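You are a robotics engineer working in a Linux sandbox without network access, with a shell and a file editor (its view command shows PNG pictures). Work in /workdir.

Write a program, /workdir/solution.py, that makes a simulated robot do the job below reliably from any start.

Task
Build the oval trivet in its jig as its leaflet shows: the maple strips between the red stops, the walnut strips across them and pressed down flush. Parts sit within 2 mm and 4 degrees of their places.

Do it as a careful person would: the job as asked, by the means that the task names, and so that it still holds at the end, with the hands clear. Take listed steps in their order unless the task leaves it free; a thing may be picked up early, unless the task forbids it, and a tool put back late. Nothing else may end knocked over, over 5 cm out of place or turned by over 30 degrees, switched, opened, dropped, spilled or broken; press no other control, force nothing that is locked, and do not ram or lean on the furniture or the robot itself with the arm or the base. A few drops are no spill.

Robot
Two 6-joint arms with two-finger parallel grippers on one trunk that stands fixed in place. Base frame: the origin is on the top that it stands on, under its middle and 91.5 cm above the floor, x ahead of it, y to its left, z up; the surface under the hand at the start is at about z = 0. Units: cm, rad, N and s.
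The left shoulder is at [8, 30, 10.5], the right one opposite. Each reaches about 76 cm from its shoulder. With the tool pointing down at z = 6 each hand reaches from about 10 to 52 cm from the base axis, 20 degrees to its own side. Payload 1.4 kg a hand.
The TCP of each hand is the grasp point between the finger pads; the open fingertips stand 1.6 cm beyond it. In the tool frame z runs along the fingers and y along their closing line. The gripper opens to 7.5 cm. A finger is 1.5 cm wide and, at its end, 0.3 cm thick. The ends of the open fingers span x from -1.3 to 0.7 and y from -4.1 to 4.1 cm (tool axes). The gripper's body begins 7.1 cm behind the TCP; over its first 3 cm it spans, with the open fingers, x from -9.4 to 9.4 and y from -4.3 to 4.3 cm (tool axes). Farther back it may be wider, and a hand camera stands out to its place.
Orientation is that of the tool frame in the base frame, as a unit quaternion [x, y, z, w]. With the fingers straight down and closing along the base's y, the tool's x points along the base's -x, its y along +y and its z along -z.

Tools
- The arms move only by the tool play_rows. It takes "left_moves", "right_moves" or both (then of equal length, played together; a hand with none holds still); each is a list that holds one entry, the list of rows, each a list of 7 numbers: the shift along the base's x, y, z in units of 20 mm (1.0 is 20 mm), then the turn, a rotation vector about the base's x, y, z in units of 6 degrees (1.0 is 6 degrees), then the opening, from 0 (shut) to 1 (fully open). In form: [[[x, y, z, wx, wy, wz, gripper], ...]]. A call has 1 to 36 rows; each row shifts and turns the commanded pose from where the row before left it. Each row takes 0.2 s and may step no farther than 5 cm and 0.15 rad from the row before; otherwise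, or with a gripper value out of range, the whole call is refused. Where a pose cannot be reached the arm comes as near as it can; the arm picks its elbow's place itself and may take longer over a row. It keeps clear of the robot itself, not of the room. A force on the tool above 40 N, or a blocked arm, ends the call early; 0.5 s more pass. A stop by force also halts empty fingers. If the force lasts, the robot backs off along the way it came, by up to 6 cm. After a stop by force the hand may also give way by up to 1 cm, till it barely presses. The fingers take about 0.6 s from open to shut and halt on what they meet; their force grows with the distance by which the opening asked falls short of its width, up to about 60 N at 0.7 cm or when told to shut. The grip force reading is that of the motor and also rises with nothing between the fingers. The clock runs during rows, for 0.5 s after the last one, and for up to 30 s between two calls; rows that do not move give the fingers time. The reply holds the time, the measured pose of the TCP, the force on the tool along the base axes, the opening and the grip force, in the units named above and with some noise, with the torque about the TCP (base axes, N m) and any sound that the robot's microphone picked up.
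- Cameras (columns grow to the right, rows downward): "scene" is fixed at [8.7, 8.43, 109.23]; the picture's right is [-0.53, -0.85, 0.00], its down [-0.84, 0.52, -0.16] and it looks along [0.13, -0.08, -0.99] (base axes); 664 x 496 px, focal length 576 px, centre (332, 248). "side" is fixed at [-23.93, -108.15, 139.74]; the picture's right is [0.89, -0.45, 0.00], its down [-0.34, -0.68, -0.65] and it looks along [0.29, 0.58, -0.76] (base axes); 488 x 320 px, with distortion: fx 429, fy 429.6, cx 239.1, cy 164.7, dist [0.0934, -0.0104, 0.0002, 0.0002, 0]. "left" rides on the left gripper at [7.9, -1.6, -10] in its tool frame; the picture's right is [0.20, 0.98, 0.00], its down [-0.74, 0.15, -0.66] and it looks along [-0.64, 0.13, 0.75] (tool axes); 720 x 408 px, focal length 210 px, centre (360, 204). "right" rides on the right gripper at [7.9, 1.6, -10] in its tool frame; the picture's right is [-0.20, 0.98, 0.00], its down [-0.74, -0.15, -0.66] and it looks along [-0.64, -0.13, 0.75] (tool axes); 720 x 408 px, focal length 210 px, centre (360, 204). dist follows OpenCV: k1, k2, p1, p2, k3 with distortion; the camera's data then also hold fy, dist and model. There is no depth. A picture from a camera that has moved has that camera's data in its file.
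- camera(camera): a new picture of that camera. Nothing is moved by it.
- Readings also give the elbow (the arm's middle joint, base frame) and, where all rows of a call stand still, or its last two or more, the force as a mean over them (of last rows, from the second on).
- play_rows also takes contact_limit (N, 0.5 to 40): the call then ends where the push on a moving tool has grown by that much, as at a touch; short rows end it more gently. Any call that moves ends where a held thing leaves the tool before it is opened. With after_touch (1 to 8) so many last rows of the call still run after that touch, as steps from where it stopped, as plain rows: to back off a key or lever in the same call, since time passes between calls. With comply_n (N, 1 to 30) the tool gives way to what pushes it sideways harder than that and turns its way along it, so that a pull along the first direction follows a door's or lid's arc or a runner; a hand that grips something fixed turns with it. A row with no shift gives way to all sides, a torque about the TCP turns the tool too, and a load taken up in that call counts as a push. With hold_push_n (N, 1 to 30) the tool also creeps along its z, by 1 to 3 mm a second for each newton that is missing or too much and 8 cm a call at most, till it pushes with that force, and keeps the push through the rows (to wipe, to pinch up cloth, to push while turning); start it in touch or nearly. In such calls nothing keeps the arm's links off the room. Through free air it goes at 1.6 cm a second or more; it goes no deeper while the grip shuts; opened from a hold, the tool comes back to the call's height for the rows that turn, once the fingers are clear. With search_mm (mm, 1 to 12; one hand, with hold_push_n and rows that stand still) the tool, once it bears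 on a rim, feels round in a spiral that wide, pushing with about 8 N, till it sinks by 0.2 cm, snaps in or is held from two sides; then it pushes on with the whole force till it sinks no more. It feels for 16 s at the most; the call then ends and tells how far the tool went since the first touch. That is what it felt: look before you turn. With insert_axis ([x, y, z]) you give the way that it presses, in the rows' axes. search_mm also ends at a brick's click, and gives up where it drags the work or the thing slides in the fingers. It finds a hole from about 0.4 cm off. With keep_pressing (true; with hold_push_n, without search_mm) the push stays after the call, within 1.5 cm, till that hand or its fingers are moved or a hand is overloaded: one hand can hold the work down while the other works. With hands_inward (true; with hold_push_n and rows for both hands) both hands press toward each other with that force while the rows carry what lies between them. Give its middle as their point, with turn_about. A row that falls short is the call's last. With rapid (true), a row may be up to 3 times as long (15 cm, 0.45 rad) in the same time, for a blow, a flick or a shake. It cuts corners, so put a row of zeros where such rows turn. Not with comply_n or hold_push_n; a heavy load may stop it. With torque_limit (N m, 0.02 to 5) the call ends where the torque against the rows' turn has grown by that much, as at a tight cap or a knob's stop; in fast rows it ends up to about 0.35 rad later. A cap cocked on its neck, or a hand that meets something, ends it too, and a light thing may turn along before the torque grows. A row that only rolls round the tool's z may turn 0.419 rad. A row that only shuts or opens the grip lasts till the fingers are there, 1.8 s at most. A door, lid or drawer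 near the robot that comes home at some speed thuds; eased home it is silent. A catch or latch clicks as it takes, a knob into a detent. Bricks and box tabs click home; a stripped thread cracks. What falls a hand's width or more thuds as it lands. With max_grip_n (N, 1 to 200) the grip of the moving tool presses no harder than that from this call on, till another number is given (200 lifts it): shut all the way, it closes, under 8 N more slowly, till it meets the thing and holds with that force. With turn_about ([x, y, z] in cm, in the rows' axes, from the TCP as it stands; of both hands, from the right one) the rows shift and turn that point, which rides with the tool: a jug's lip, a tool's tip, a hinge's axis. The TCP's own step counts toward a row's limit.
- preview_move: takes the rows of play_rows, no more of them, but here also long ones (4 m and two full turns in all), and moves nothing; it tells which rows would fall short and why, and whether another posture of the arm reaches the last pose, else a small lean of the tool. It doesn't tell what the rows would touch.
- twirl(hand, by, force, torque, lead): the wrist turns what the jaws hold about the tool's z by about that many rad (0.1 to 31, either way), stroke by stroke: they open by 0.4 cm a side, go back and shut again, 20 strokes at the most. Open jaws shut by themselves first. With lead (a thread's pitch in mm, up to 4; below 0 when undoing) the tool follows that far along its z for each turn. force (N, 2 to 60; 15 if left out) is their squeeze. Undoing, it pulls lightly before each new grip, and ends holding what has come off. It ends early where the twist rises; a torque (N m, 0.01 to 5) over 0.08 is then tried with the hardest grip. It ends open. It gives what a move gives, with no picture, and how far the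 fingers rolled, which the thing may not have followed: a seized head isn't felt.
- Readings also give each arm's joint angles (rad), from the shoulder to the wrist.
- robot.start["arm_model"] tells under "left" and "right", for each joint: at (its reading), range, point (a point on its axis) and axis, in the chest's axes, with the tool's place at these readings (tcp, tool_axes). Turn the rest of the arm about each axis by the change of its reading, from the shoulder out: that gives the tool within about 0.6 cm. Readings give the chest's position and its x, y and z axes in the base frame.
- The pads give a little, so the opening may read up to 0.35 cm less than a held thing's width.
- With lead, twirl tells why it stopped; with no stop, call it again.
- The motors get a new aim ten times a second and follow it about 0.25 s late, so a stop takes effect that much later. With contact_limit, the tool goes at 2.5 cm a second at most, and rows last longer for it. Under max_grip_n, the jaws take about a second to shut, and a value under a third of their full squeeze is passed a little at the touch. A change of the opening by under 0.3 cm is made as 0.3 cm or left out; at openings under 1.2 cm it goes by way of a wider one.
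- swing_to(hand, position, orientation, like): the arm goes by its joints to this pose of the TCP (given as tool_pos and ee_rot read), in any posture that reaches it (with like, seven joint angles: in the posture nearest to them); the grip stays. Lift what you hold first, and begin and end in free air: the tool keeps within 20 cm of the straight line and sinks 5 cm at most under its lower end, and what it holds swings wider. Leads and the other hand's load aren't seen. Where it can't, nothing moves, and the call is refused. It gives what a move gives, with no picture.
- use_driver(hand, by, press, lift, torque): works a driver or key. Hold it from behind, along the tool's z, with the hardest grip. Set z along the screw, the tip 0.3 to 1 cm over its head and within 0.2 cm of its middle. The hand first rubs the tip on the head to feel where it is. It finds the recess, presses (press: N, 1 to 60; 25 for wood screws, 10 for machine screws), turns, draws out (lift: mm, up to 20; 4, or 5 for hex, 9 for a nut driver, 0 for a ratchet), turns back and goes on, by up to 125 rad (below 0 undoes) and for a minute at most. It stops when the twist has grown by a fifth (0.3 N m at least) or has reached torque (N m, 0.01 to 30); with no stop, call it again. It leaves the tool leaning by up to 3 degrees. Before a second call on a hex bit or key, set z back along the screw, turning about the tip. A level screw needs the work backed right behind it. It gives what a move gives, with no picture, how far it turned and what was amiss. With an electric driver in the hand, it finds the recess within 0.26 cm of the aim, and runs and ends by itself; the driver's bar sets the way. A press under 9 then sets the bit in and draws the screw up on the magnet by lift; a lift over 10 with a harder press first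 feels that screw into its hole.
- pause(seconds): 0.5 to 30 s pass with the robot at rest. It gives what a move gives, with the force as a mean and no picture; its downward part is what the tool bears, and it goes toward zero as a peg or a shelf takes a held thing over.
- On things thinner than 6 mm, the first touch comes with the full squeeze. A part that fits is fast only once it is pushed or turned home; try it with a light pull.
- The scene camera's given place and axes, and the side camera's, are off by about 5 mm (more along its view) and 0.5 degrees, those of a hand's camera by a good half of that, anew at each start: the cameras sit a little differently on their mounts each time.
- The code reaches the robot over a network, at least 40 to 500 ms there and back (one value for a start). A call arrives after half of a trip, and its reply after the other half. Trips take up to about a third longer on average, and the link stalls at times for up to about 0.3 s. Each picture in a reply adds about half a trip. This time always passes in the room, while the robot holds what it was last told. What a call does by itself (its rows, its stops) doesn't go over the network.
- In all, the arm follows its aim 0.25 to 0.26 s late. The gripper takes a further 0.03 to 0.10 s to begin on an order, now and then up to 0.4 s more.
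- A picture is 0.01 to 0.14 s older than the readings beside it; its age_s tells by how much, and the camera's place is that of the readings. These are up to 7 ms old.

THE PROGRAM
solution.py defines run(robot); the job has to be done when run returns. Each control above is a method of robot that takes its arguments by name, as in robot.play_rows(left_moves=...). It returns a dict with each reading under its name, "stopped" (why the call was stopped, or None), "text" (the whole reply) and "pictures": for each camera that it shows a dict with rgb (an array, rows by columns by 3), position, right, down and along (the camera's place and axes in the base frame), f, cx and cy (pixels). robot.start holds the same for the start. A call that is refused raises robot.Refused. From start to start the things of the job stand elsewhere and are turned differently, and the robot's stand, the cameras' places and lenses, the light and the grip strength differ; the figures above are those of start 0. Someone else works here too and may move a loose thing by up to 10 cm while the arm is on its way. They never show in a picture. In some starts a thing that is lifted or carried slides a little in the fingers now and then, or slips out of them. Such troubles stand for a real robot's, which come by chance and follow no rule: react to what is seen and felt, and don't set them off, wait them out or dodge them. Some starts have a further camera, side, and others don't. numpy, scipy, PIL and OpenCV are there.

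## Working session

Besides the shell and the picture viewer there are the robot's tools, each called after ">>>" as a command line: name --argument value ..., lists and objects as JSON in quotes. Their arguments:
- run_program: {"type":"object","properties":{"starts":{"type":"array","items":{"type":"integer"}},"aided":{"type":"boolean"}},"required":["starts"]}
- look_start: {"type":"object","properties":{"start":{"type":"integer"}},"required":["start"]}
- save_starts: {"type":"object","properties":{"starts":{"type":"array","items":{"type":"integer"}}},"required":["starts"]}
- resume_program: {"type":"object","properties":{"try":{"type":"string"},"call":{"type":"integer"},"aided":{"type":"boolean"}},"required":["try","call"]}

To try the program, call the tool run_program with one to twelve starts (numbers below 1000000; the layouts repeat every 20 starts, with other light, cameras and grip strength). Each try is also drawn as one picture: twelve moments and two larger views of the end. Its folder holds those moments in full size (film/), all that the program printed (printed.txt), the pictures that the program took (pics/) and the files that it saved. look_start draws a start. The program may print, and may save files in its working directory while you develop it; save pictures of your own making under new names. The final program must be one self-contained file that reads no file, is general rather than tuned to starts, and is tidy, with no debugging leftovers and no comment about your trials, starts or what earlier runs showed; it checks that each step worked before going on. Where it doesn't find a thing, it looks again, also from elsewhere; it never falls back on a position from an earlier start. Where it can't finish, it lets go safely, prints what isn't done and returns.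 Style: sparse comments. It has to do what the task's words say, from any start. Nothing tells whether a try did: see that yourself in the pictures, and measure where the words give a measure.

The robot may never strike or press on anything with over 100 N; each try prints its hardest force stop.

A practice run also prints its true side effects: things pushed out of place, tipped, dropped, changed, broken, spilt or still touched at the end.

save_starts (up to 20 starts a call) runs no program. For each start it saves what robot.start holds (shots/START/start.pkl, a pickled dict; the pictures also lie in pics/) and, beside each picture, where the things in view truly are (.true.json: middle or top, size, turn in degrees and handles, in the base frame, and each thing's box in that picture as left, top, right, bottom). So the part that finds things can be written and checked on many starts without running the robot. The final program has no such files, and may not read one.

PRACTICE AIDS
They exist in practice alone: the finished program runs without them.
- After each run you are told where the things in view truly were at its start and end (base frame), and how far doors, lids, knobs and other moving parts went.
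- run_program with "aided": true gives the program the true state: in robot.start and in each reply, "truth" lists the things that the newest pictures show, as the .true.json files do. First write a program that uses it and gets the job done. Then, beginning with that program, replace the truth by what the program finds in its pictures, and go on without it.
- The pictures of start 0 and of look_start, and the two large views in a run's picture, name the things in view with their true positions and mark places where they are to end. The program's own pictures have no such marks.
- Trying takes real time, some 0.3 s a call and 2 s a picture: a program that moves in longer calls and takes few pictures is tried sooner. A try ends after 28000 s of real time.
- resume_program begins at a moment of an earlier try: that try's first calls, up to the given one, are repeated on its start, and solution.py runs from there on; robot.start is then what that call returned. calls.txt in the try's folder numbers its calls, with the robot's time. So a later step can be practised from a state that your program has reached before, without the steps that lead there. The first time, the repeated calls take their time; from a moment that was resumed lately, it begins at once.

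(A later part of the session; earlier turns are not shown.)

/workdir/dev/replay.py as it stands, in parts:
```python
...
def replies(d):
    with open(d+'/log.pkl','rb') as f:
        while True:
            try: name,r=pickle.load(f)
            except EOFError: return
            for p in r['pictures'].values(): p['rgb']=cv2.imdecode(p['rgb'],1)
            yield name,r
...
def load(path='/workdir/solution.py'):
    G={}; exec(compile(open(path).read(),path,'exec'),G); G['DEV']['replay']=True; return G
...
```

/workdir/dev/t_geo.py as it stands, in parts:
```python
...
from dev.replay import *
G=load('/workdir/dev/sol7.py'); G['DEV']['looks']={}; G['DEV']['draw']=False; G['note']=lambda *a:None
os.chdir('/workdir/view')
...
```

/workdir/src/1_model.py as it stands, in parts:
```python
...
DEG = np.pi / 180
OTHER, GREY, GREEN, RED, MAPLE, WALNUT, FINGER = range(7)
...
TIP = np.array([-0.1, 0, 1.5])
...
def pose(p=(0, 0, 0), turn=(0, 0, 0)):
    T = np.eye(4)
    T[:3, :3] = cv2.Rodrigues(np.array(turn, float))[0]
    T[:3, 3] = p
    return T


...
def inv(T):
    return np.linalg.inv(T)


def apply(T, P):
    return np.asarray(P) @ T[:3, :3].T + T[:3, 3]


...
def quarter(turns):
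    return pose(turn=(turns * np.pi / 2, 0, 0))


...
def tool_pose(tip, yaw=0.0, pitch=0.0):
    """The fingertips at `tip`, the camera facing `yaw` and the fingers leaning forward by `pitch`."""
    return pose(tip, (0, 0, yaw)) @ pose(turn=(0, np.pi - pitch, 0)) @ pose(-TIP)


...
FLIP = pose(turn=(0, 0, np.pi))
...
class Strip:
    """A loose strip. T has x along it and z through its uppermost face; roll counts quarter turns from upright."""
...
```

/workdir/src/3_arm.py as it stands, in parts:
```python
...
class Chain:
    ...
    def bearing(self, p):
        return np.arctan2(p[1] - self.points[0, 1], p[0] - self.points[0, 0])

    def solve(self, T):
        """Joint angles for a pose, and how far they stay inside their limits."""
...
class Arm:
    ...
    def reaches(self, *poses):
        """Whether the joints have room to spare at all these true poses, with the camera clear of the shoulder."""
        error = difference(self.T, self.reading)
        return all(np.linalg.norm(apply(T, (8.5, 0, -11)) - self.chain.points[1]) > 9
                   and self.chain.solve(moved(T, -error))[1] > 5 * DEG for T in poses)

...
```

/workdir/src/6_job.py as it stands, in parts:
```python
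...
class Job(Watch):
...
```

```bash
cd /workdir && cat src/2_vision.py src/4_bench.py
```

```text
# ---------------------------------------------------------------- vision

OPPONENT = np.array([[0.2, 0.3, 0.1], [1, -1, 0], [0.4, 0.4, -0.8]], np.float32)


def ramp(x, low, high):
    return np.clip((x - low) / (high - low), 0, 1)


def in_front(P):
    """The part of a polygon that lies at least 1 cm before the camera."""
    out = []
    for a, b in zip(P, np.roll(P, -1, 0)):
        if a[2] >= 1:
            out.append(a)
        if (a[2] >= 1) != (b[2] >= 1):
            out.append(a + (b - a) * (1 - a[2]) / (b[2] - a[2]))
    return np.array(out)


def sample(image, uv, border=cv2.BORDER_CONSTANT):
    return cv2.remap(image, uv.astype(np.float32), None, cv2.INTER_LINEAR, borderMode=border)


class Drawing:
    """The bodies as a view would show them: a face number and an inverse depth for each pixel."""

    def __init__(self, view, bodies):
        self.view, self.bodies = view, bodies
        self.label = np.zeros((view.height, view.width), np.int32)
        self.near = np.zeros(self.label.shape, np.float32)
        self.material = np.concatenate([[OTHER]] + [b.shape.material for b in bodies])
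        self.normal = np.vstack([np.zeros(3)] + [b.shape.normal @ view.local(b)[:3, :3].T for b in bodies])
        self.owner = np.repeat(np.arange(-1, len(bodies)), [1] + [len(b.shape.normal) for b in bodies])
        U = ((np.arange(view.width) - view.centre[0]) / view.f).astype(np.float32)
        V = ((np.arange(view.height) - view.centre[1]) / view.f).astype(np.float32)[:, None]
        for i, body in enumerate(bodies):
            faces, cuts = np.flatnonzero(self.owner == i), body.shape.cuts
            corners = apply(view.local(body), body.shape.start)
            plane = (self.normal[faces] * corners[cuts[:-1]]).sum(1)
            for k in np.flatnonzero(plane < -1e-3):
                P = corners[cuts[k]:cuts[k + 1]]
                P = in_front(P) if P[:, 2].min() < 1 else P
                if len(P) < 3:
                    continue
                uv = view.pixels(P)
                x0, y0 = np.maximum(uv.min(0), 0).astype(int)
                x1, y1 = np.minimum(uv.max(0) + 2, (view.width, view.height)).astype(int)
                if x1 <= x0 or y1 <= y0:
                    continue
                inside = np.zeros((y1 - y0, x1 - x0), np.uint8)
                cv2.fillPoly(inside, [np.round((uv - (x0, y0)) * 16).astype(np.int32)], 1, shift=4)
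                a, b, c = (self.normal[faces[k]] / plane[k]).astype(np.float32)
                z = np.minimum(a * U[x0:x1] + b * V[y0:y1] + c, np.float32(1 / P[:, 2].min()))
                hit = (inside > 0) & (z > self.near[y0:y1, x0:x1])
                self.near[y0:y1, x0:x1][hit] = z[hit]
                self.label[y0:y1, x0:x1][hit] = faces[k]

    def colours(self, region=np.s_[::2, ::2]):
        """For each face, the picture's mean colour on all faces of its material and direction."""
        alike = np.unique(np.c_[self.material, np.round(self.normal * 4)], axis=0, return_inverse=True)[1].ravel()
        faces, pixels = self.label[region].ravel(), self.view.image[region].reshape(-1, 3)
        sums = np.stack([np.bincount(faces, pixels[:, c], len(alike)) for c in range(3)], 1)
        counts = np.bincount(faces, minlength=len(alike))
        colour = 0
        for group, weight in ((self.material, 1e-3), (alike, 3)):
            same = (group[:, None] == group).astype(float)
            colour = (same @ sums + weight * colour) / (same @ counts + weight)[:, None]
        return colour

    def misfit(self, region):
        """How much of the picture's variance in a region the faces' colours leave unexplained."""
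        return ((self.view.image[region] - self.colours(region)[self.label[region]]) ** 2).sum(1).mean()

    def outline(self, i):
        """Points on a body's visible edges, with the edges' normals and the faces on both sides."""
        view, shape = self.view, self.bodies[i].shape
        face = np.flatnonzero(self.owner == i)[shape.face]
        A, B = (apply(view.local(self.bodies[i]), P) for P in (shape.start, shape.end))
        edge = np.flatnonzero(((self.normal[face] * A).sum(1) < 0) & (np.maximum(A[:, 2], B[:, 2]) > 2))
        span = np.linalg.norm(A[edge] - B[edge], axis=1) * view.f / np.maximum((A + B)[edge, 2] / 2, 10)
        count = np.ceil(span / 4).astype(int)
        t = (np.arange(count.sum()) - np.repeat(np.cumsum(count) - count, count) + 0.5) / np.repeat(count, count)
        edge = np.repeat(edge, count)
        along = B[edge] - A[edge]
        P = A[edge] + t[:, None] * along
        uv = view.pixels(P)
        tangent = (view.pixels(P + 1e-3 * along) - uv) * 1e3
        span = np.linalg.norm(tangent, axis=1) + 1e-9
        normal = np.c_[-tangent[:, 1], tangent[:, 0]] / span[:, None]
        ok = (P[:, 2] > 2) & (uv > 4).all(1) & (uv < (view.width - 5, view.height - 5)).all(1)
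        ok &= span * np.minimum(t, 1 - t) > 1.5
        face, P, uv, normal = face[edge][ok], P[ok], uv[ok], normal[ok]
        inside, outside = (tuple(np.round(uv + d * normal).astype(int).T[::-1]) for d in (-1.6, 1.8))
        beyond = self.label[outside]
        ok = (self.label[inside] == face) & (self.near[outside] * P[:, 2] < 1.02)
        faint = ((self.normal[face] * self.normal[beyond]).sum(1) > 0.6) | np.isin(self.material[face], (RED, FINGER))
        ok &= (self.material[face] != self.material[beyond]) | ~faint
        return P[ok], normal[ok], face[ok], beyond[ok]


class View:
    """One picture with the pose T of its camera."""

    def __init__(self, picture, rows=None):
        self.rgb = np.asarray(picture["rgb"])[:rows].astype(np.float32)
        self.height, self.width = self.rgb.shape[:2]
        self.f = float(picture["f"])
        self.centre = np.array([picture["cx"], picture["cy"]]) - 0.5
        self.T = frame(picture["position"], np.array([picture[k] for k in ("right", "down", "along")]).T)
        self.image = cv2.GaussianBlur(self.rgb @ OPPONENT.T, (0, 0), 0.7)
        self.log = np.log(cv2.GaussianBlur(self.rgb, (0, 0), 0.8) + 2)
        self.maps, self.grey, self.free = {}, None, None

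    def pixels(self, P):
        return self.f * P[..., :2] / np.maximum(P[..., 2:], 0.1) + self.centre

    def project(self, P):
        return self.pixels(apply(inv(self.T), P))

    def local(self, body):
        return body.T if body.rides else inv(self.T) @ body.T

    def classify(self, grey):
        """How much each pixel looks like each material, given the kit board's grey."""
        self.grey = grey
        r, g, b = np.moveaxis(self.log - grey, 2, 0)
        red, yellow = r - g, g - b
        self.maps = {
            GREEN: ramp(-red, 0.04, 0.1) * ramp(yellow, 0, 0.06),
            RED: ramp(red, 0.4, 0.6) * ramp(r, -0.9, -0.6),
            MAPLE: ramp(yellow, 0.13, 0.19) * ramp(red, -0.01, 0.04) * ramp(-red, -0.24, -0.18) * ramp(g, -0.6, -0.3),
            WALNUT: ramp(red, 0.13, 0.2) * ramp(-g, -0.25, -0.05) * (1 - ramp(red, 0.45, 0.6) * ramp(r, -0.9, -0.6))}

    def board_grey(self, bodies):
        """The median colour of the kit board, or None where too little of it shows."""
        drawing = Drawing(self, bodies)
        board = drawing.material[drawing.label] == GREY
        return np.median(self.log[board], 0) if board.sum() > 2000 else None

    def edge_shifts(self, P, normal, step, reach):
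        """How far along its normal the expected colour step lies from each point, and how clearly."""
        size = np.linalg.norm(step, axis=1) + 1e-6
        offsets = np.arange(-reach - 2, reach + 3)
        line = self.pixels(P)[:, None] + offsets[:, None] * normal[:, None]
        tangent = (normal[:, ::-1] * (1, -1))[:, None]
        profile = sum(sample(self.image, line + a * tangent, cv2.BORDER_REPLICATE) for a in (-1, 0, 1)) / 3
        slope = profile[:, 2:] - profile[:, :-2]
        like = np.einsum("nkc,nc->nk", slope, step / size[:, None])
        unlike = np.sqrt(np.maximum((slope ** 2).sum(2) - like ** 2, 0))
        peak = (like[:, 1:-1] >= like[:, :-2]) & (like[:, 1:-1] > like[:, 2:])
        score = np.minimum(like - 0.7 * unlike, 0.7 * size[:, None])[:, 1:-1] * peak
        score *= np.exp(-0.5 * (offsets[2:-2] / (reach + 0.5)) ** 2)
        best, row = score.argmax(1), np.arange(len(P))
        a, b, c = like[row, best], like[row, best + 1], like[row, best + 2]
        shift = offsets[best + 2] + np.clip(0.5 * (a - c) / np.minimum(a - 2 * b + c, -1e-6), -0.5, 0.5)
        found = (score[row, best] > np.maximum(1.2, 0.12 * size)) & (size > 2)
        return shift, found * np.clip(b / 10, 0, 1)

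    def fit(self, bodies, camera_slack=FIXED, reaches=(6, 4, 2, 2)):
        """Moves the camera and the bodies that have slack till the models' edges lie on the picture's."""
        free = [i for i, b in enumerate(bodies) if b.slack is not None]
        stiffness = 1.5 * block_diag(inv(camera_slack), *(inv(bodies[i].slack) for i in free))
        total = np.zeros(len(stiffness))
        for reach in reaches:
            drawing = Drawing(self, bodies)
            P, normal, inner, outer = (np.concatenate(x) for x in zip(*map(drawing.outline, range(len(bodies)))))
            if not len(P):
                return
            owner, colour = drawing.owner[inner], drawing.colours()
            shift, weight = self.edge_shifts(P, normal, colour[outer] - colour[inner], reach)
            pull = self.f * np.c_[normal / P[:, 2:], -(normal * P[:, :2]).sum(1) / P[:, 2] ** 2]
            J = np.zeros((len(P), len(total)))
            J[:, :6] = -np.c_[pull, np.cross(P, pull)] * np.array([not b.rides for b in bodies])[owner, None]
            for k, i in enumerate(free, 1):
                T, own = self.local(bodies[i]), owner == i
                g = pull[own] @ T[:3, :3]
                J[own, 6 * k:6 * k + 6] = np.c_[g, np.cross(apply(inv(T), P[own]), g)]
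            step = np.zeros(len(total))
            for scale in np.array([2, 1, 1, 0.6, 0.6]) * max(reach / 2, 1):
                JW = J.T * (weight / (1 + ((shift - J @ step) / scale) ** 2) ** 2)
                step = np.linalg.solve(JW @ J + stiffness, JW @ shift - stiffness @ total)
            total += step
            self.T = self.T @ pose(step[:3], step[3:6])
            for k, i in enumerate(free, 1):
                bodies[i].T = bodies[i].T @ pose(step[6 * k:6 * k + 3], step[6 * k + 3:6 * k + 6])
        good = (weight > 0) * np.exp(-0.5 * ((shift - J @ step) / (0.7 + 0.02 * self.f / P[:, 2])) ** 2)
        for i, body in enumerate(bodies):
            body.samples = int((owner == i).sum())
            body.match = float(good[owner == i].sum() / max(body.samples, 1))
            if body.shape.material[0] in self.maps:
                shown = (drawing.owner == i)[drawing.label]
                body.tint = float(self.maps[body.shape.material[0]][shown].sum() / max(shown.sum(), 1))

    def search(self, bodies, chosen, T, spread):
        """The motion, drawn from a spread about frame T, that best lays the chosen bodies on their colours."""
        drawing = Drawing(self, bodies)
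        material, near = drawing.material[drawing.label], drawing.near
        mine = np.isin(drawing.owner, [bodies.index(b) for b in chosen])[drawing.label]
        clouds = []
        for kind, likeness in self.maps.items():
            own = mine & (material == kind)
            if own.sum() < 60:
                continue
            grown = cv2.dilate(near * own, np.ones((13, 13), np.uint8))
            rim = (grown > 0) & (material != kind) & (material != FINGER)
            points, weights = [], []
            for mask, depth, sign in ((own, near, 1), (rim, grown, -0.7)):
                v, u = (x[::mask.sum() // 200 + 1] for x in np.nonzero(mask))
                points.append(np.c_[(np.c_[u, v] - self.centre) / self.f, np.ones(len(u))] / depth[v, u, None])
                weights.append(np.full(len(u), sign / max(len(u), 1)))
            clouds.append((likeness, apply(inv(T) @ self.T, np.vstack(points)), np.concatenate(weights)))
        random, mean, cloud = np.random.default_rng(0), np.zeros(6), spread
        for blur in (6, 4, 3, 2, 1.5, 1, 1):
            steps = random.multivariate_normal(mean, cloud, 400)
            score = -0.004 * (steps @ inv(spread) * steps).sum(1)
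            for likeness, P, weights in clouds:
                Q = apply(inv(self.T) @ T, P + steps[:, None, :3] + np.cross(steps[:, None, 3:], P))
                score += sample(cv2.GaussianBlur(likeness, (0, 0), blur), self.pixels(Q)) @ weights
            best = steps[np.argsort(-score)[:30]]
            mean, cloud = best.mean(0), 1.3 * np.cov(best.T) + 0.002 * spread
        return T @ pose(mean[:3], mean[3:]) @ inv(T)


CELL = 0.25


def plan_points(T, box, z):
    """World points of a grid over the box (x0, x1, y0, y1) of frame T, rows along x."""
    X, Y = np.meshgrid(np.arange(box[0], box[1], CELL), np.arange(box[2], box[3], CELL), indexing="ij")
    return apply(T, np.stack([X, Y, np.full_like(X, z)], -1))


def find_jig(view):
    """The jig's pose, from the pattern of red stops on green."""
    points = plan_points(np.eye(4), (0, 65, -45, 45), 3)
    uv = view.project(points)
    redness = sample(view.log[..., 0] - view.log[..., 1], uv)
    plan = ramp(redness - cv2.medianBlur((redness * 100 + 100).clip(0, 255).astype(np.uint8), 21) / 100 + 1, 0.25, 0.6)
    X, Y = np.meshgrid(*[np.arange(-64, 65) * CELL] * 2, indexing="ij")
    best = (-9, None)
    for yaw in np.arange(-60, 61, 2) * DEG:
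        x, y = X * np.cos(yaw) + Y * np.sin(yaw), Y * np.cos(yaw) - X * np.sin(yaw)
        pattern = np.zeros(X.shape, np.float32)
        for x0, x1, y0, y1 in stop_blocks():
            pattern[(x > x0) & (x < x1) & (y > min(y0, y1)) & (y < max(y0, y1))] = 1
        pattern = cv2.GaussianBlur(pattern, (0, 0), 1)
        score = cv2.matchTemplate(plan.astype(np.float32), pattern - pattern.mean(), cv2.TM_CCORR) / (pattern ** 2).sum()
        if score.max() > best[0]:
            i, j = np.unravel_index(score.argmax(), score.shape)
            best = score.max(), pose((*points[i + 64, j + 64, :2], 0), (0, 0, yaw))
    return best[1] if best[0] > 0.3 else None


def find_bars(plan, unknown, points, lengths):
    """Lays bars of the given lengths on a top view of one wood, best first: (length, middle, yaw)."""
    rows, columns = plan.shape
    size = int(np.hypot(rows, columns))
    turned = []
    for angle in np.arange(-90, 90, 1.5):
        M = cv2.getRotationMatrix2D((columns / 2, rows / 2), -angle, 1)
        corners = np.array([(0, 0, 1), (columns, 0, 1), (0, rows, 1), (columns, rows, 1)]) @ M.T
        M[:, 2] -= corners.min(0)
        turned.append((M, tuple(np.minimum(np.ptp(corners, axis=0), size).astype(int))))
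    plan, unknown, lengths, bars = plan.copy(), unknown.copy(), list(lengths), []
    while lengths:
        gain = (plan - 0.45) * (1 - unknown)
        peaks = []
        for M, shape in turned:
            band = cv2.blur(cv2.warpAffine(gain, M, shape, borderValue=-0.45), (5, 1))
            flank = np.minimum(np.roll(band, 7, 1), np.roll(band, -7, 1))
            ridge = band - 0.7 * np.maximum(flank, 0)
            for length in set(lengths):
                n = 2 * int(length / CELL / 2) + 1
                inside = cv2.boxFilter(ridge, -1, (1, n), normalize=False)
                beyond = cv2.boxFilter(np.maximum(ridge, 0), -1, (1, 7), normalize=False)
                score = inside - np.roll(beyond, n // 2 + 5, 0) - np.roll(beyond, -n // 2 - 4, 0)
                _, top, _, at = cv2.minMaxLoc(score)
                peaks.append((top, length, at, M))
        top, length, at, M = max(peaks, key=lambda p: p[0])
        if top < 0.1 * length / CELL:
            break
        half = length / CELL / 2
        ends = np.array([(at[0], at[1] + s * half, 1) for s in (-1, 1)]) @ cv2.invertAffineTransform(M).T
        cv2.line(unknown, *(tuple(np.round(e).astype(int).tolist()) for e in ends), 1, 7)
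        world = points[0, 0] + ends[:, 1:] * (points[1, 0] - points[0, 0]) + ends[:, :1] * (points[0, 1] - points[0, 0])
        bars.append((length, world.mean(0), np.arctan2(*(world[1] - world[0])[1::-1])))
        lengths.remove(length)
    return bars


# ---------------------------------------------------------------- what stands where

class Bench:
    """The kit board, the jig with the strips that are in it, and the loose strips."""

    def __init__(self):
        self.board = Body(Shape(stack([(*BOARD, 0), (*BOARD, BOARD_TOP)], GREY)), None, slack(0.04, 0.04, *[1e-3] * 3, 0.05))
        self.jig = Body(jig_shape(), None, slack(0.1, 0.1, *[1e-3] * 3, 0.2))
        self.loose, self.done = [], []

    def goal(self, step):
        return self.jig.T @ place(step)

    def record(self, done):
        self.done, self.jig.shape = done, jig_shape(done)

    def solids(self, without):
        """Poses and sizes of the boxes that stand on the table."""
        blocks = [(self.board, BOARD, BOARD_TOP), (self.jig, PLATE, JIG_TOP)]
        for body, (x0, x1, y0, y1), top in blocks + [(self.jig, block, STOP_TOP) for block in stop_blocks()]:
            yield body.T @ pose(((x0 + x1) / 2, (y0 + y1) / 2, top / 2)), np.array([x1 - x0, y1 - y0, top])
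        for step in self.done:
            yield self.goal(step), np.array([step[1], WIDE, HIGH])
        for strip in self.loose:
            if strip is not without:
                yield strip.T, strip.size

    def ground(self, points, without=None):
        """The height of whatever is uppermost at each point."""
        top = np.zeros(points.shape[:-1])
        for T, size in self.solids(without):
            offset = (points - T[:3, 3]) * (1, 1, 0)
            offset[..., 2] = (size[2] / 2 - offset @ T[:3, 2]) / T[2, 2]
            over = (np.abs(offset @ T[:3, :2]) <= size[:2] / 2).all(-1)
            top = np.maximum(top, over * (offset[..., 2] + T[2, 3]))
        return top

    def settle(self, strip, middle, yaw):
        """Rests a strip on what lies under it."""
        along, flat = np.linspace(-0.5, 0.5, 60) * strip.length, pose((*middle[:2], 0), (0, 0, yaw))
        under = self.ground(apply(flat, along[:, None] * (1, 0, 0)), strip)
        slopes = np.linspace(-0.4, 0.4, 161)
        heights = (under - slopes[:, None] * along).max(1) + strip.size[2] / 2
        strip.T = flat @ pose((0, 0, heights.min()), (0, -np.arctan(slopes[heights.argmin()]), 0))
        strip.slack = LYING if np.ptp(under) < 0.05 else LEANING

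    def finger_room(self, strip, T, tip):
        """How far each finger can stand off from a strip, with the fingertips at `tip` in its frame T."""
        x, y = np.meshgrid([-1.0, -0.4, 0.3, 1.0, 1.6], np.arange(0.1, 2.7, 0.1), indexing="ij")
        room = []
        for side in (1, -1):
            points = apply(T, np.stack([tip[0] + x, side * (strip.size[1] / 2 + y), tip[2] + np.maximum(x - 1, 0)], -1))
            blocked = self.ground(points, strip) > points[..., 2] - 0.2
            room.append((y[blocked].min(initial=2.6) - 0.6) / 2)
        return np.array(room)

    def free_spots(self, strip, near):
        """Poses on the board with room all round for a strip, nearest first."""
        x, y = np.meshgrid(np.linspace(-1, 1, 40) * (strip.length / 2 + 0.8), np.linspace(-2.4, 2.4, 7))
        footprint = np.c_[x.ravel(), y.ravel(), 0 * x.ravel()]
        spots = [self.board.T @ pose((x, y, BOARD_TOP + strip.size[2] / 2), (0, 0, yaw * DEG))
                 for x in range(-6, 15, 2) for y in range(-35, 36) for yaw in (0, 45, 90, 135)]
        heights = self.ground(np.array([apply(T, footprint) for T in spots]), strip)
        spots = [T for T, under in zip(spots, heights) if np.abs(under - BOARD_TOP).max() < 0.05]
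        return sorted(spots, key=lambda T: np.linalg.norm(T[:2, 3] - near[:2]))
```

```bash
cd /workdir && cat src/5_eyes.py src/9_dev.py dev/x_roll.py dev/replay.py build.py
```

```text
# ---------------------------------------------------------------- looking

class Watch(Bench):
    """Keeps the bench and the hands' poses up to date from pictures."""

    def __init__(self, robot):
        super().__init__()
        self.robot = robot
        self.arms = [Arm(robot, side) for side in ("left", "right")]
        self.scene = None

    def rest(self, arm, inward=0.0, radius=24):
        base = arm.chain.points[0]
        bearing = -np.sign(base[1]) * inward * DEG
        return tool_pose((base[0] + radius * np.cos(bearing), base[1] + radius * np.sin(bearing), 12), bearing, 5 * DEG)

    def travel(self, arm, T, opening=None):
        """Up, across and down to a pose."""
        near = np.linalg.norm(apply(T, TIP)[:2] - arm.tip[:2]) < 1
        lift = [] if near else [raised(P, max(8 - apply(P, TIP)[2], 0)) for P in (arm.T, T)]
        arm.move(*lift, T, opening=opening)

    def park(self, arm):
        if not arm.parked:
            self.travel(arm, self.rest(arm))
            arm.parked = True

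    def use(self, arm):
        """Clears the other hand away, unless it holds a strip, and makes sure that this one knows where it is."""
        for other in self.arms:
            if other is not arm and not other.held:
                self.park(other)
        if not arm.bias.seen:
            self.calibrate(arm)

    # ------------------------------------------------------------ the scene camera

    def hidden(self, view):
        """The pixels that the arms hide."""
        mask = np.zeros((view.height, view.width), np.float32)
        for arm in self.arms:
            joints = arm.chain.forward(arm.chain.solve(arm.reading)[0])[2]
            line = np.vstack([joints[:5], apply(arm.reading, [(-4, 0, -9), (6, 0, -11), (-1, 0, -2)])])
            for a, b in zip(line, line[1:]):
                thickness = 12 * view.f / apply(inv(view.T), (a + b) / 2)[2]
                cv2.line(mask, *(tuple(map(int, view.project(p))) for p in (a, b)), 1, int(thickness))
        return mask

    def scene_view(self, stance):
        """A scene picture with the arms swung inward by so many degrees."""
        for arm in self.arms if stance is not None else ():
            self.travel(arm, self.rest(arm, stance, 28 if stance < 10 else 22))
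        view = View(self.robot.camera(camera="scene")["pictures"]["scene"])
        view.free = 1 - self.hidden(view)
        if self.scene is not None:
            view.T = self.scene
        return view

    def locate_jig(self, view):
        """Finds the jig in a scene picture; the first find also places the board and corrects the camera."""
        T = find_jig(view)
        if T is None:
            return
        if self.scene is None:
            self.jig.T = self.board.T = T
            view.fit([self.jig, self.board], slack(0.7, 0.7, 1, 0.5, 0.5, 0.5), (4, 3, 2, 2))
            self.scene = view.T
        elif np.linalg.norm(difference(T, self.jig.T) * (1, 1, 1, 12, 12, 12)) > 0.7:
            found = Body(self.jig.shape, T, slack(0.4, 0.4, *[1e-3] * 3, 2))
            view.fit([found, Body(self.board.shape, self.board.T)], reaches=(3, 2, 2))
            self.jig.T = found.T if found.match > 0.4 else self.jig.T

    def hand_views(self):
        """Steep pictures of the board from the hand cameras."""
        for arm in self.arms:
            self.use(arm)
            side = np.sign(arm.chain.points[0, 1])
            for x, y in itertools.product((-3, 8, 18), (28, 8)):
                tip = apply(self.board.T, (x, side * y, 13))
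                poses = [tool_pose(tip, 0, lean * DEG) for lean in (0, 10, 20)]
                for T in [T for T in poses if arm.reaches(T)][:1]:
                    self.travel(arm, T, OPEN)
                    view = self.look(arm)
                    view.free = np.zeros((view.height, view.width), np.float32)
                    view.free[:155, 150:-150] = 1
                    yield view

    def survey(self, views):
        """Finds all loose strips in a top view put together from several pictures."""
        points = plan_points(self.board.T, (-22, 21, -52, 52), 2.7)
        sums, shown, camera = {MAPLE: 0, WALNUT: 0}, 0, 0
        for view in views:
            view.classify(view.board_grey([self.jig, self.board]) if not view.maps else view.grey)
            uv, drawing = view.project(points), Drawing(view, [self.jig])
            known = cv2.dilate(np.isin(drawing.material, RED)[drawing.label].astype(np.float32), np.ones((5, 5)))
            free = sample(view.free * (1 - known), uv)
            shown, camera = shown + free, camera + free[..., None] * view.T[:3, 3]
            for wood in sums:
                sums[wood] = sums[wood] + free * sample(view.maps[wood], uv)
        self.loose = []
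        on_board = self.ground(points) > 0
        for wood in sums:
            unknown = shown < 0.5
            for step in self.done:
                if step[0] == wood:
                    x, y, _ = np.moveaxis(np.abs(apply(inv(self.goal(step)), points)), -1, 0)
                    unknown |= (x < step[1] / 2 + 0.7) & (y < 1.2)
            plan = sums[wood] / (shown + 1e-3) * (1 if wood == WALNUT else np.float32(0.6 + 0.4 * on_board))
            dev_plan(plan, unknown)  #dev
            wanted = [step[1] for step in STEPS if step[0] == wood and step not in self.done]
            for length, middle, yaw in find_bars(plan, unknown.astype(np.float32), points, wanted):
                strip = Strip(wood, length)
                self.settle(strip, middle, yaw)
                ray = middle - camera.sum((0, 1)) / shown.sum()
                self.settle(strip, middle + ray * (strip.T[2, 3] + 0.6 - middle[2]) / ray[2], yaw)
                self.loose.append(strip)
        dev_survey(self)  #dev

    def survey_scene(self, stances):
        views = [self.scene_view(stance) for stance in stances]
        for view in views:
            view.T = view.T if self.scene is None else self.scene
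            self.locate_jig(view)
        if self.scene is None:
            raise Setback("the jig was not found")
        for view in views:
            view.T = self.scene
        self.survey(views)

    # ------------------------------------------------------------ the hand cameras

    def models(self, arm):
        """Bodies for all that a hand camera may see."""
        bodies = {strip: Body(strip.shape, strip.T, strip.slack) for strip in self.loose}
        if arm.held:
            bodies[arm.held] = Body(arm.held.shape, inv(arm.mount) @ arm.hold, HELD, rides=True)
        fingers = Body(finger_shape(arm.held.size[1] if arm.held else arm.width), inv(arm.mount), rides=True)
        return {**bodies, "board": self.board, "jig": self.jig, "fingers": fingers}

    def align(self, view, bodies, spread, coarse):
        """Fits the camera's pose, and returns the share of the standing bodies' edges that then match."""
        standing = [body for body in bodies if not body.rides]
        if coarse:
            view.T = inv(view.search(bodies, standing, view.T, spread)) @ view.T
        view.fit(bodies, spread, (6, 4, 3, 2, 2))
        return sum(b.match * b.samples for b in standing) / (sum(b.samples for b in standing) + 1)

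    def look(self, arm):
        """Takes a picture and updates the hand's pose and the strips in view."""
        view, spread = arm.view()
        bodies = self.models(arm)
        models = list(bodies.values())
        grey = view.board_grey(models)
        arm.grey = arm.grey if grey is None else grey
        view.classify(arm.grey)
        start, tries = [thing.T for thing in [view] + models], []
        for widen in (2, 8, 30):
            quality = self.align(view, models, widen * spread, widen > 2 or np.trace(spread[:3, :3]) > 0.4 ** 2)
            tries.append((quality, [dict(vars(thing)) for thing in [view] + models]))
            for thing, T in zip([view] + models, start):
                thing.T = T
            if quality > 0.6:
                break
        quality, states = max(tries, key=lambda x: x[0])
        if quality < 0.3:
            raise Setback("the hand camera doesn't recognise the bench")
        for thing, state in zip([view] + models, states):
            vars(thing).update(state)
        dev_look(self, arm, view, bodies, start[0], spread, [round(x[0], 2) for x in tries])  #dev
        arm.learn(view)
        for strip in self.loose:
            strip.match = bodies[strip].match
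            if strip.match > 0.45 and bodies[strip].samples > 40:
                strip.T = bodies[strip].T
        if arm.held:
            self.track_held(arm, view, bodies[arm.held], models)
        return view

    def track_held(self, arm, view, body, models):
        """Follows a strip that has slid in the fingers."""
        if body.match < 0.45 or body.tint < 0.75:
            other = Body(body.shape, view.T @ body.T, HELD)
            models = [other] + [Body(b.shape, b.T, rides=b.rides) for b in models if b is not body]
            about = frame(arm.tip, other.T[:3, :3])
            other.T = view.search(models, [other], about, slack(0.7, 0.03, 0.4, 0.5, 8, 0.5)) @ other.T
            view.fit(models, reaches=(5, 3, 2, 2))
            note("  held again", round(body.match, 2), round(body.tint, 2), round(other.match, 2), round(other.tint, 2), fmt(difference(other.T, view.T @ body.T)))  #dev
            if other.match + other.tint > body.match + body.tint + 0.05:
                body.T, body.match = inv(view.T) @ other.T, other.match
        arm.hold = arm.mount @ body.T
        arm.held.T, arm.held.match = arm.T @ arm.hold, body.match

    def calibrate(self, arm):
        """Finds the fingers in the hand camera's picture, and the camera over the jig."""
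        middle = self.jig.T[:3, 3]
        bearing = arm.chain.bearing(middle)
        for back, height in ((6, 12), (3, 10), (9, 13)):
            tip = middle + (-back * np.cos(bearing), -back * np.sin(bearing), height)
            self.travel(arm, tool_pose(tip, bearing, 15 * DEG), 3.0)
            view, spread = arm.view()
            fits = []
            for shift in ((0, 0, 0), (0.3, 0, 0), (-0.3, 0, 0), (0, 0.3, 0), (0, -0.3, 0)):
                fits.append(Body(finger_shape(arm.width), pose(shift) @ inv(arm.given_mount),
                                 slack(0.25, 0.25, 0.25, 0.3, 0.3, 0.3), rides=True))
                view.fit(fits[-1:], reaches=(8, 5, 3, 2, 2))
            fingers, seen = max(fits, key=lambda b: b.match), find_jig(view)
            note("fingers", arm.side, [round(b.match, 2) for b in fits], fmt(difference(inv(fingers.T), arm.given_mount)), seen is not None)  #dev
            if fingers.match < 0.5 or seen is None:
                continue
            arm.mount = inv(fingers.T)
            before = view.T  #dev
            view.T = self.jig.T @ inv(seen) @ view.T
            bodies = self.models(arm)
            models = list(bodies.values())
            arm.grey = view.board_grey(models)
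            view.classify(arm.grey)
            self.align(view, models, 2 * spread, True)
            view.fit(models, 2 * spread, (4, 2, 2))
            dev_look(self, arm, view, bodies, before, spread, [])  #dev
            if self.jig.match > 0.5:
                return arm.learn(view)
        raise Setback(f"the {arm.side} hand camera doesn't find the jig")

    def viewpoint(self, strip, arms):
        """An arm and a pose from which its camera sees a strip from end to end."""
        middle = strip.T[:3, 3]
        for arm, lean, turn in itertools.product(arms, (10, 20, 0, 30, -10), (0, np.pi)):
            yaw = heading(strip.T) + turn
            T = tool_pose(apply(pose(middle, (0, 0, yaw)), (min(6 - strip.length / 2, 1), 0, 6)), yaw, lean * DEG)
            if arm.reaches(T):
                return arm, T
        raise Setback("no hand can get over the strip")

    def inspect(self, strip, step):
        """Looks at a strip from above, tries its model on each of its four sides and keeps the best."""
        arms = sorted(self.arms, key=lambda a: np.linalg.norm(a.chain.points[0] - strip.T[:3, 3]))
        arm, T = self.viewpoint(strip, arms)
        self.use(arm)
        self.travel(arm, T, OPEN)
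        view = self.look(arm)
        others = [Body(b.shape, b.T, rides=b.rides) for key, b in self.models(arm).items() if key is not strip]
        middle, yaw, guesses = strip.T[:3, 3], heading(strip.T), []
        for strip.roll in range(4):
            self.settle(strip, middle, yaw)
            guesses.append((strip.roll, strip.T, strip.slack))
        if np.abs(strip.miss(self.goal(step))[:3]).max() < 1.5:
            guesses += [(0, raised(self.goal(step), height), LANDED) for height in (0, 0.8)]
        tries = []
        for roll, T, room in guesses:
            body = Body(strip_shape(strip.wood, strip.length, roll), T, room)
            if room is not LANDED:
                body.T = view.search([body] + others, [body], T, room + slack(0.7, 0.4, 0, 0, 0, 0)) @ T
            view.fit([body] + others, reaches=(4, 3, 2, 2))
            tries.append((body, Drawing(view, [body] + others), roll))
        region = np.any([drawing.owner[drawing.label] == 0 for _, drawing, _ in tries], 0)
        region = cv2.dilate(region.astype(np.uint8), np.ones((3, 3))) > 0
        if region.sum() < 200:
            raise Setback("the strip is out of view")
        scores = [body.match - 0.5 * np.log(drawing.misfit(region)) for body, drawing, _ in tries]
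        note("  rolls", *(f"{b.match:.2f}/{b.samples}/{b.tint:.2f}/{d.misfit(region):.0f}={x - max(scores):.2f}" for (b, d, _), x in zip(tries, scores)))  #dev
        body, _, strip.roll = tries[np.argmax(scores)]
        strip.T, strip.slack = body.T, body.slack
        dev_draw(view, [body] + others, "x")  #dev
        if body.match < 0.45 or body.tint < 0.6:
            raise Setback("the strip is not where it was seen")
        return arm

import os, pickle, time, traceback
DEV = dict(n=0, truth=None, t=0, draw=True, replay=False)
def fmt(d):
    d = np.asarray(d); return "[" + " ".join(f"{x:.2f}" for x in d[:3]) + " | " + " ".join(f"{x / DEG:.1f}" for x in d[3:]) + "]"
def note(*a):
    line = f"{DEV['n']:3d} " + " ".join(str(x) for x in a)
    if DEV['replay']: print(line)
    else:
        with open("log.txt", "a") as f: f.write(line + "\n")
def dev_sound(reply):
    for l in reply["text"].split("\n"):
        if not l.startswith(("t:", "left", "right", "chest", "stop", "truth")): note("TEXT", l[:150])
def dev_steps(s): return s
class DevRobot:
    def __init__(s, robot):
        s.r = robot; s.start = robot.start; s.Refused = robot.Refused; s.keep("start", robot.start)
    def keep(s, name, reply):
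        if reply.get("truth"): DEV['truth'] = reply["truth"]
        out = dict(reply); out["pictures"] = {k: {**p, "rgb": cv2.imencode(".png", np.asarray(p["rgb"]), [cv2.IMWRITE_PNG_COMPRESSION, 1])[1]} for k, p in reply.get("pictures", {}).items()}
        with open("log.pkl", "ab") as f: pickle.dump((name, out), f)
    def __getattr__(s, name):
        def call(**kw):
            DEV['n'] += 1; reply = getattr(s.r, name)(**kw); s.keep(name, reply); return reply
        return call
def dev_robot(robot):
    return robot if DEV['replay'] else DevRobot(robot)
def dev_things():
    T = DEV['truth']
    if T is None: return []
    return T["things"] if isinstance(T, dict) else T
def dev_truth(job, arm, goal):
    things = dev_things(); jig = [t for t in things if "jig" in t["name"]]
    if jig: DEV['jig'] = np.array(jig[0]["centre"]) * (1, 1, 0)
    if not things or 'jig' not in DEV: return ""
    g = apply(inv(job.jig.T), goal[:3, 3]) + DEV['jig']
    t = min((t for t in things if "strip" in t["name"] and ("maple" in t["name"]) == (abs(goal[0, 0]) < .5)), key=lambda t: np.linalg.norm(np.array(t["centre"]) - g), default=None)
    return "" if t is None else f"TRUE {(np.array(t['centre']) - g).round(2)} yaw {t['yaw']} tilt {t['tilt']}"
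def dev_plan(plan, unknown):
    DEV.setdefault('plans', []).append(np.dstack([unknown * 120, plan * 255, plan * 255]).astype('u1')[::-1, ::-1])
    if len(DEV['plans']) == 2:
        os.makedirs("ov", exist_ok=True); cv2.imwrite(f"ov/{DEV['n']:03d}_plan.png", np.vstack(DEV.pop('plans')))
def dev_survey(job):
    note("survey kit", job.jig.T[:2, 3].round(2), round(heading(job.jig.T) / DEG), *(f"{s.length}:{apply(inv(job.jig.T), s.T[:3, 3]).round(1)}@{(heading(s.T) / DEG + 90) % 180 - 90:.0f}" for s in job.loose))
def dev_draw(view, models, name, zoom=1.5):
    if not DEV['draw']: return
    im = cv2.resize(((view.rgb[..., ::-1] / 255) ** 0.75 * 255).astype('u1'), None, fx=zoom, fy=zoom, interpolation=cv2.INTER_CUBIC)
    D = Drawing(view, models)
    for i, b in enumerate(models):
        P = D.outline(i)[0]
        col = (0, 255, 255) if b.rides else (255, 255, 0) if b.slack is None else (255, 0, 255)
        for u, v in (view.pixels(P) + .5) * zoom - .5: im[int(round(v)), int(round(u))] = col
    cv2.putText(im, str(DEV['n']), (4, 14), 0, 0.5, (0, 255, 255), 1)
    os.makedirs("ov", exist_ok=True); cv2.imwrite(f"ov/{DEV['n']:03d}_{name}.jpg", im, [cv2.IMWRITE_JPEG_QUALITY, 92, cv2.IMWRITE_JPEG_SAMPLING_FACTOR, cv2.IMWRITE_JPEG_SAMPLING_FACTOR_444])
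def dev_look(job, arm, view, bodies, before, spread, tries):
    d = difference(view.T @ inv(arm.mount), before @ inv(arm.mount))
    ms = " ".join(f"{k if isinstance(k, str) else ('H' if k is arm.held else '') + str(int(k.length))}:{b.match:.2f}/{b.samples}" for k, b in bodies.items() if b.samples > 60 or b.rides)
    note("    look", arm.side[0], fmt(d), f"sd {np.sqrt(np.trace(spread[:3, :3])):.2f}", *tries, ms, *(["hold", fmt(difference(arm.mount @ bodies[arm.held].T, arm.hold))] if arm.held else []))
    if 'looks' in DEV: DEV['looks'][DEV['n']] = (view, view.T.copy(), {k: Body(b.shape, b.T.copy(), b.slack, b.rides) for k, b in bodies.items()}, spread, before, arm.held)
    if DEV['draw']: dev_draw(view, list(bodies.values()), arm.side)
_run = run
def run(robot):
    t = time.process_time()
    try: _run(robot)
    except Exception:
        if DEV['replay']: raise
        note(traceback.format_exc()); print(traceback.format_exc()[-400:])
    note("cpu", round(time.process_time() - t))
def dev_steps(s):
    global Job
    return s[5:6]
_adv = Job.advance
def advance(self, step):
    self.loose.sort(key=lambda s: s.T[1,3])
    if not hasattr(self,'picked'):
        self.picked=True; s=self.loose[0]; self.inspect(s, step); note('roll', s.roll, s.T.round(2).tolist())
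        if s.roll: self.turn_over(s, step); self.inspect(s, step); note('roll', s.roll)
    return True
Job.advance = advance
"""python3 dev/replay.py RUN_DIR [upto] [own]: runs solution.py (or the run's own copy) against recorded replies."""
import sys,os,pickle,cv2,numpy as np
def replies(d):
    with open(d+'/log.pkl','rb') as f:
        while True:
            try: name,r=pickle.load(f)
            except EOFError: return
            for p in r['pictures'].values(): p['rgb']=cv2.imdecode(p['rgb'],1)
            yield name,r
class Done(BaseException): pass
class Fake:
    class Refused(Exception): pass
    def __init__(s,d,G,upto=10**9): s.it=replies(d); s.G=G; s.start=next(s.it)[1]; s.upto=upto
    def __getattr__(s,name):
        def call(**kw):
            s.G['DEV']['n']+=1
            n,r=next(s.it,(None,None))
            if n!=name or s.G['DEV']['n']>s.upto: print('end of replay',s.G['DEV']['n'],n,name); raise Done
            if r.get('truth'): s.G['DEV']['truth']=r['truth']
            return r
        return call
def load(path='/workdir/solution.py'):
    G={}; exec(compile(open(path).read(),path,'exec'),G); G['DEV']['replay']=True; return G
if __name__=='__main__':
    d=os.path.abspath(sys.argv[1]); G=load(d+'/solution.py' if 'own' in sys.argv else '/workdir/solution.py')
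    os.makedirs('/workdir/view/rp',exist_ok=True); os.chdir('/workdir/view/rp'); os.system('rm -rf ov')
    try: G['run'](Fake(d,G,int(sys.argv[2]) if len(sys.argv)>2 else 10**9))
    except Done: pass
import sys,re,glob
final='final' in sys.argv
parts=[open(f).read().rstrip('\n')+'\n' for f in sorted(glob.glob('/workdir/src/[1-8]_*.py'))]
s='\n\n'.join(parts)
if final:
    s=''.join(l for l in s.splitlines(True) if not l.rstrip().endswith('#dev')).replace('dev_steps(STEPS)','STEPS')
    assert 'dev_' not in s and 'note(' not in s
else:
    s+=open('/workdir/src/9_dev.py').read()
    for f in sys.argv[1:]: s+='\n'+open(f).read()
open('/workdir/solution.py','w').write(s)
compile(s,'solution.py','exec'); print(len(s.splitlines()),'lines')
```

```bash
cd /workdir && cat > dev/t_meet.py <<'E'
import sys; sys.path.insert(0,'/workdir/dev')
from replay import *
G=load(); globals().update({k:v for k,v in G.items() if k!='load'})
start=next(replies('/workdir/runs/008_start1'))[1]
class R: pass
R.start=start
job=Job(R)
for arm in job.arms:
    print(arm.side, arm.chain.zero.round(2), (arm.chain.limits/DEG).round(0).tolist()); print(arm.chain.points.round(1).tolist()); print(arm.chain.axes.round(2).tolist())
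giver,taker=job.arms[1],job.arms[0]
strip=Strip(WALNUT,20.0,pose((31.24,-45.06,.6))); strip.roll=1
side=1; middle=np.array([33,7*side,11.5])
for along in strip.teeth:
  for gflip in (np.eye(4),FLIP):
    tool=gflip@tool_pose((along-.1,0,-.15),0,0)
    for turns,flip in itertools.product((1,-1),(np.eye(4),FLIP)):
        offered=pose(middle,(0,0,taker.chain.bearing(middle)))@flip
        T=offered@quarter(turns)@tool
        far=apply(inv(offered@flip),apply(T,TIP))[0]
        if (strip.roll+turns)%4!=2 and T[1,2]*side>0 and abs(along)>5:
            q,m=giver.chain.solve(T)
            print(along,gflip[0,0],turns,flip[0,0],'far',far.round(1),'z',T[:3,2].round(2),'x',T[:3,0].round(2),(q/DEG).round(0),round(m/DEG), giver.reaches(strip.T@tool))
E
python3 dev/t_meet.py
```

```text
left [0.   0.43 1.27 1.44 1.57 0.01] [[-148.0, 173.0], [-88.0, 118.0], [2.0, 175.0], [-88.0, 88.0], [2.0, 178.0], [-118.0, 118.0]]
[[6.0, 30.0, 6.4], [8.0, 30.0, 10.5], [19.1, 29.9, 34.4], [44.2, 29.8, 37.2], [48.1, 29.8, 29.8], [44.2, 29.8, 26.3]]
[[0.0, 0.0, -1.0], [0.0, 1.0, 0.0], [0.0, 1.0, 0.0], [0.0, 1.0, 0.0], [1.0, -0.0, 0.0], [-0.0, 0.0, 1.0]]
right [0.   0.43 1.27 1.43 1.57 0.01] [[-148.0, 173.0], [-88.0, 118.0], [2.0, 175.0], [-88.0, 88.0], [2.0, 178.0], [-118.0, 118.0]]
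[[6.0, -30.0, 6.4], [8.0, -30.0, 10.5], [19.1, -29.9, 34.4], [44.2, -29.8, 37.1], [48.1, -29.8, 29.7], [44.2, -29.8, 26.2]]
[[0.0, 0.0, 1.0], [-0.0, 1.0, 0.0], [-0.0, 1.0, 0.0], [-0.0, 1.0, 0.0], [-1.0, -0.0, -0.0], [0.0, 0.0, -1.0]]
-5.1 1.0 -1 -1.0 far 5.2 z [ 0.65  0.76 -0.  ] x [ 0.76 -0.65 -0.  ] [ 55.  21. 152. -83.  95. -90.] 5 True
-5.1 -1.0 -1 -1.0 far -5.2 z [ 0.65  0.76 -0.  ] x [-0.76  0.65  0.  ] [ 58.  21. 151. -83.  99.  90.] 5 False
5.1 1.0 -1 -1.0 far -5.0 z [ 0.65  0.76 -0.  ] x [ 0.76 -0.65 -0.  ] [ 74.  24. 146. -80. 115. -90.] 8 True
5.1 -1.0 -1 -1.0 far 5.0 z [ 0.65  0.76 -0.  ] x [-0.76  0.65  0.  ] [ 38.  22. 151. -82.  78.  90.] 6 False
```

```bash
cd /workdir && cat > dev/t_meet.py <<'E'
import sys; sys.path.insert(0,'/workdir/dev')
from replay import *
G=load(); globals().update({k:v for k,v in G.items() if k!='load'})
start=next(replies('/workdir/runs/008_start1'))[1]
class R: pass
R.start=start
job=Job(R)
giver,taker=job.arms[1],job.arms[0]
side=1
for x,y,z in itertools.product((30,36,42),(0,7,14),(11.5,15)):
    middle=np.array([x,y*side,z]); out=[]
    B=pose(middle,(0,0,taker.chain.bearing(middle)))
    for along,gflip in itertools.product((5.1,1.7),(np.eye(4),FLIP)):
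        best=-99
        for turns in (1,-1):
            T=B@quarter(turns)@pose((along,0,0))@gflip@tool_pose((0,0,-.15),0,0)
            if T[1,2]*side>0: out.append(round(giver.chain.solve(T)[1]/DEG))
    tk=[round(taker.chain.solve(B@tool_pose((-1.7,0,h),0,l*DEG))[1]/DEG) for l in (20,30) for h in (0,2.2)]
    vp=[round(taker.chain.solve(B@tool_pose((-4,0,6),0,l*DEG))[1]/DEG) for l in (10,20,30)]
    print(middle,out,tk,vp)
E
python3 dev/t_meet.py
```

```text
[30.   0.  11.5] [-5, -3, -5, -2] [31, 25, 44, 39] [4, 17, 31]
[30  0 15] [6, 9, 6, 12] [22, 17, 36, 31] [-7, 8, 22]
[30.   7.  11.5] [2, 3, 2, 5] [32, 27, 43, 38] [6, 18, 29]
[30  7 15] [15, 15, 15, 16] [24, 19, 35, 31] [-2, 9, 21]
[30.  14.  11.5] [11, 10, 10, 11] [31, 26, 41, 36] [7, 16, 26]
[30 14 15] [20, 20, 19, 20] [23, 18, 33, 28] [-2, 8, 18]
[36.   0.  11.5] [3, 1, 2, 1] [28, 23, 43, 38] [-2, 15, 30]
[36  0 15] [15, 15, 15, 15] [20, 14, 35, 30] [-17, 5, 22]
[36.   7.  11.5] [9, 7, 8, 7] [31, 26, 44, 39] [4, 18, 30]
[36  7 15] [19, 18, 18, 18] [23, 17, 36, 31] [-6, 9, 22]
[36.  14.  11.5] [18, 15, 16, 14] [32, 27, 44, 39] [6, 18, 29]
[36 14 15] [26, 23, 24, 22] [24, 19, 36, 31] [-3, 9, 21]
[42.   0.  11.5] [12, 7, 10, 6] [23, 17, 41, 36] [-57, 10, 28]
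[42  0 15] [21, 17, 19, 17] [13, 6, 33, 27] [-57, -4, 19]
[42.   7.  11.5] [18, 13, 16, 12] [28, 23, 43, 38] [-2, 15, 30]
[42  7 15] [26, 22, 24, 21] [19, 13, 35, 30] [-20, 5, 22]
[42.  14.  11.5] [27, 21, 24, 19] [30, 25, 44, 39] [3, 17, 31]
[42 14 15] [28, 28, 28, 26] [22, 17, 36, 31] [-8, 8, 22]
```

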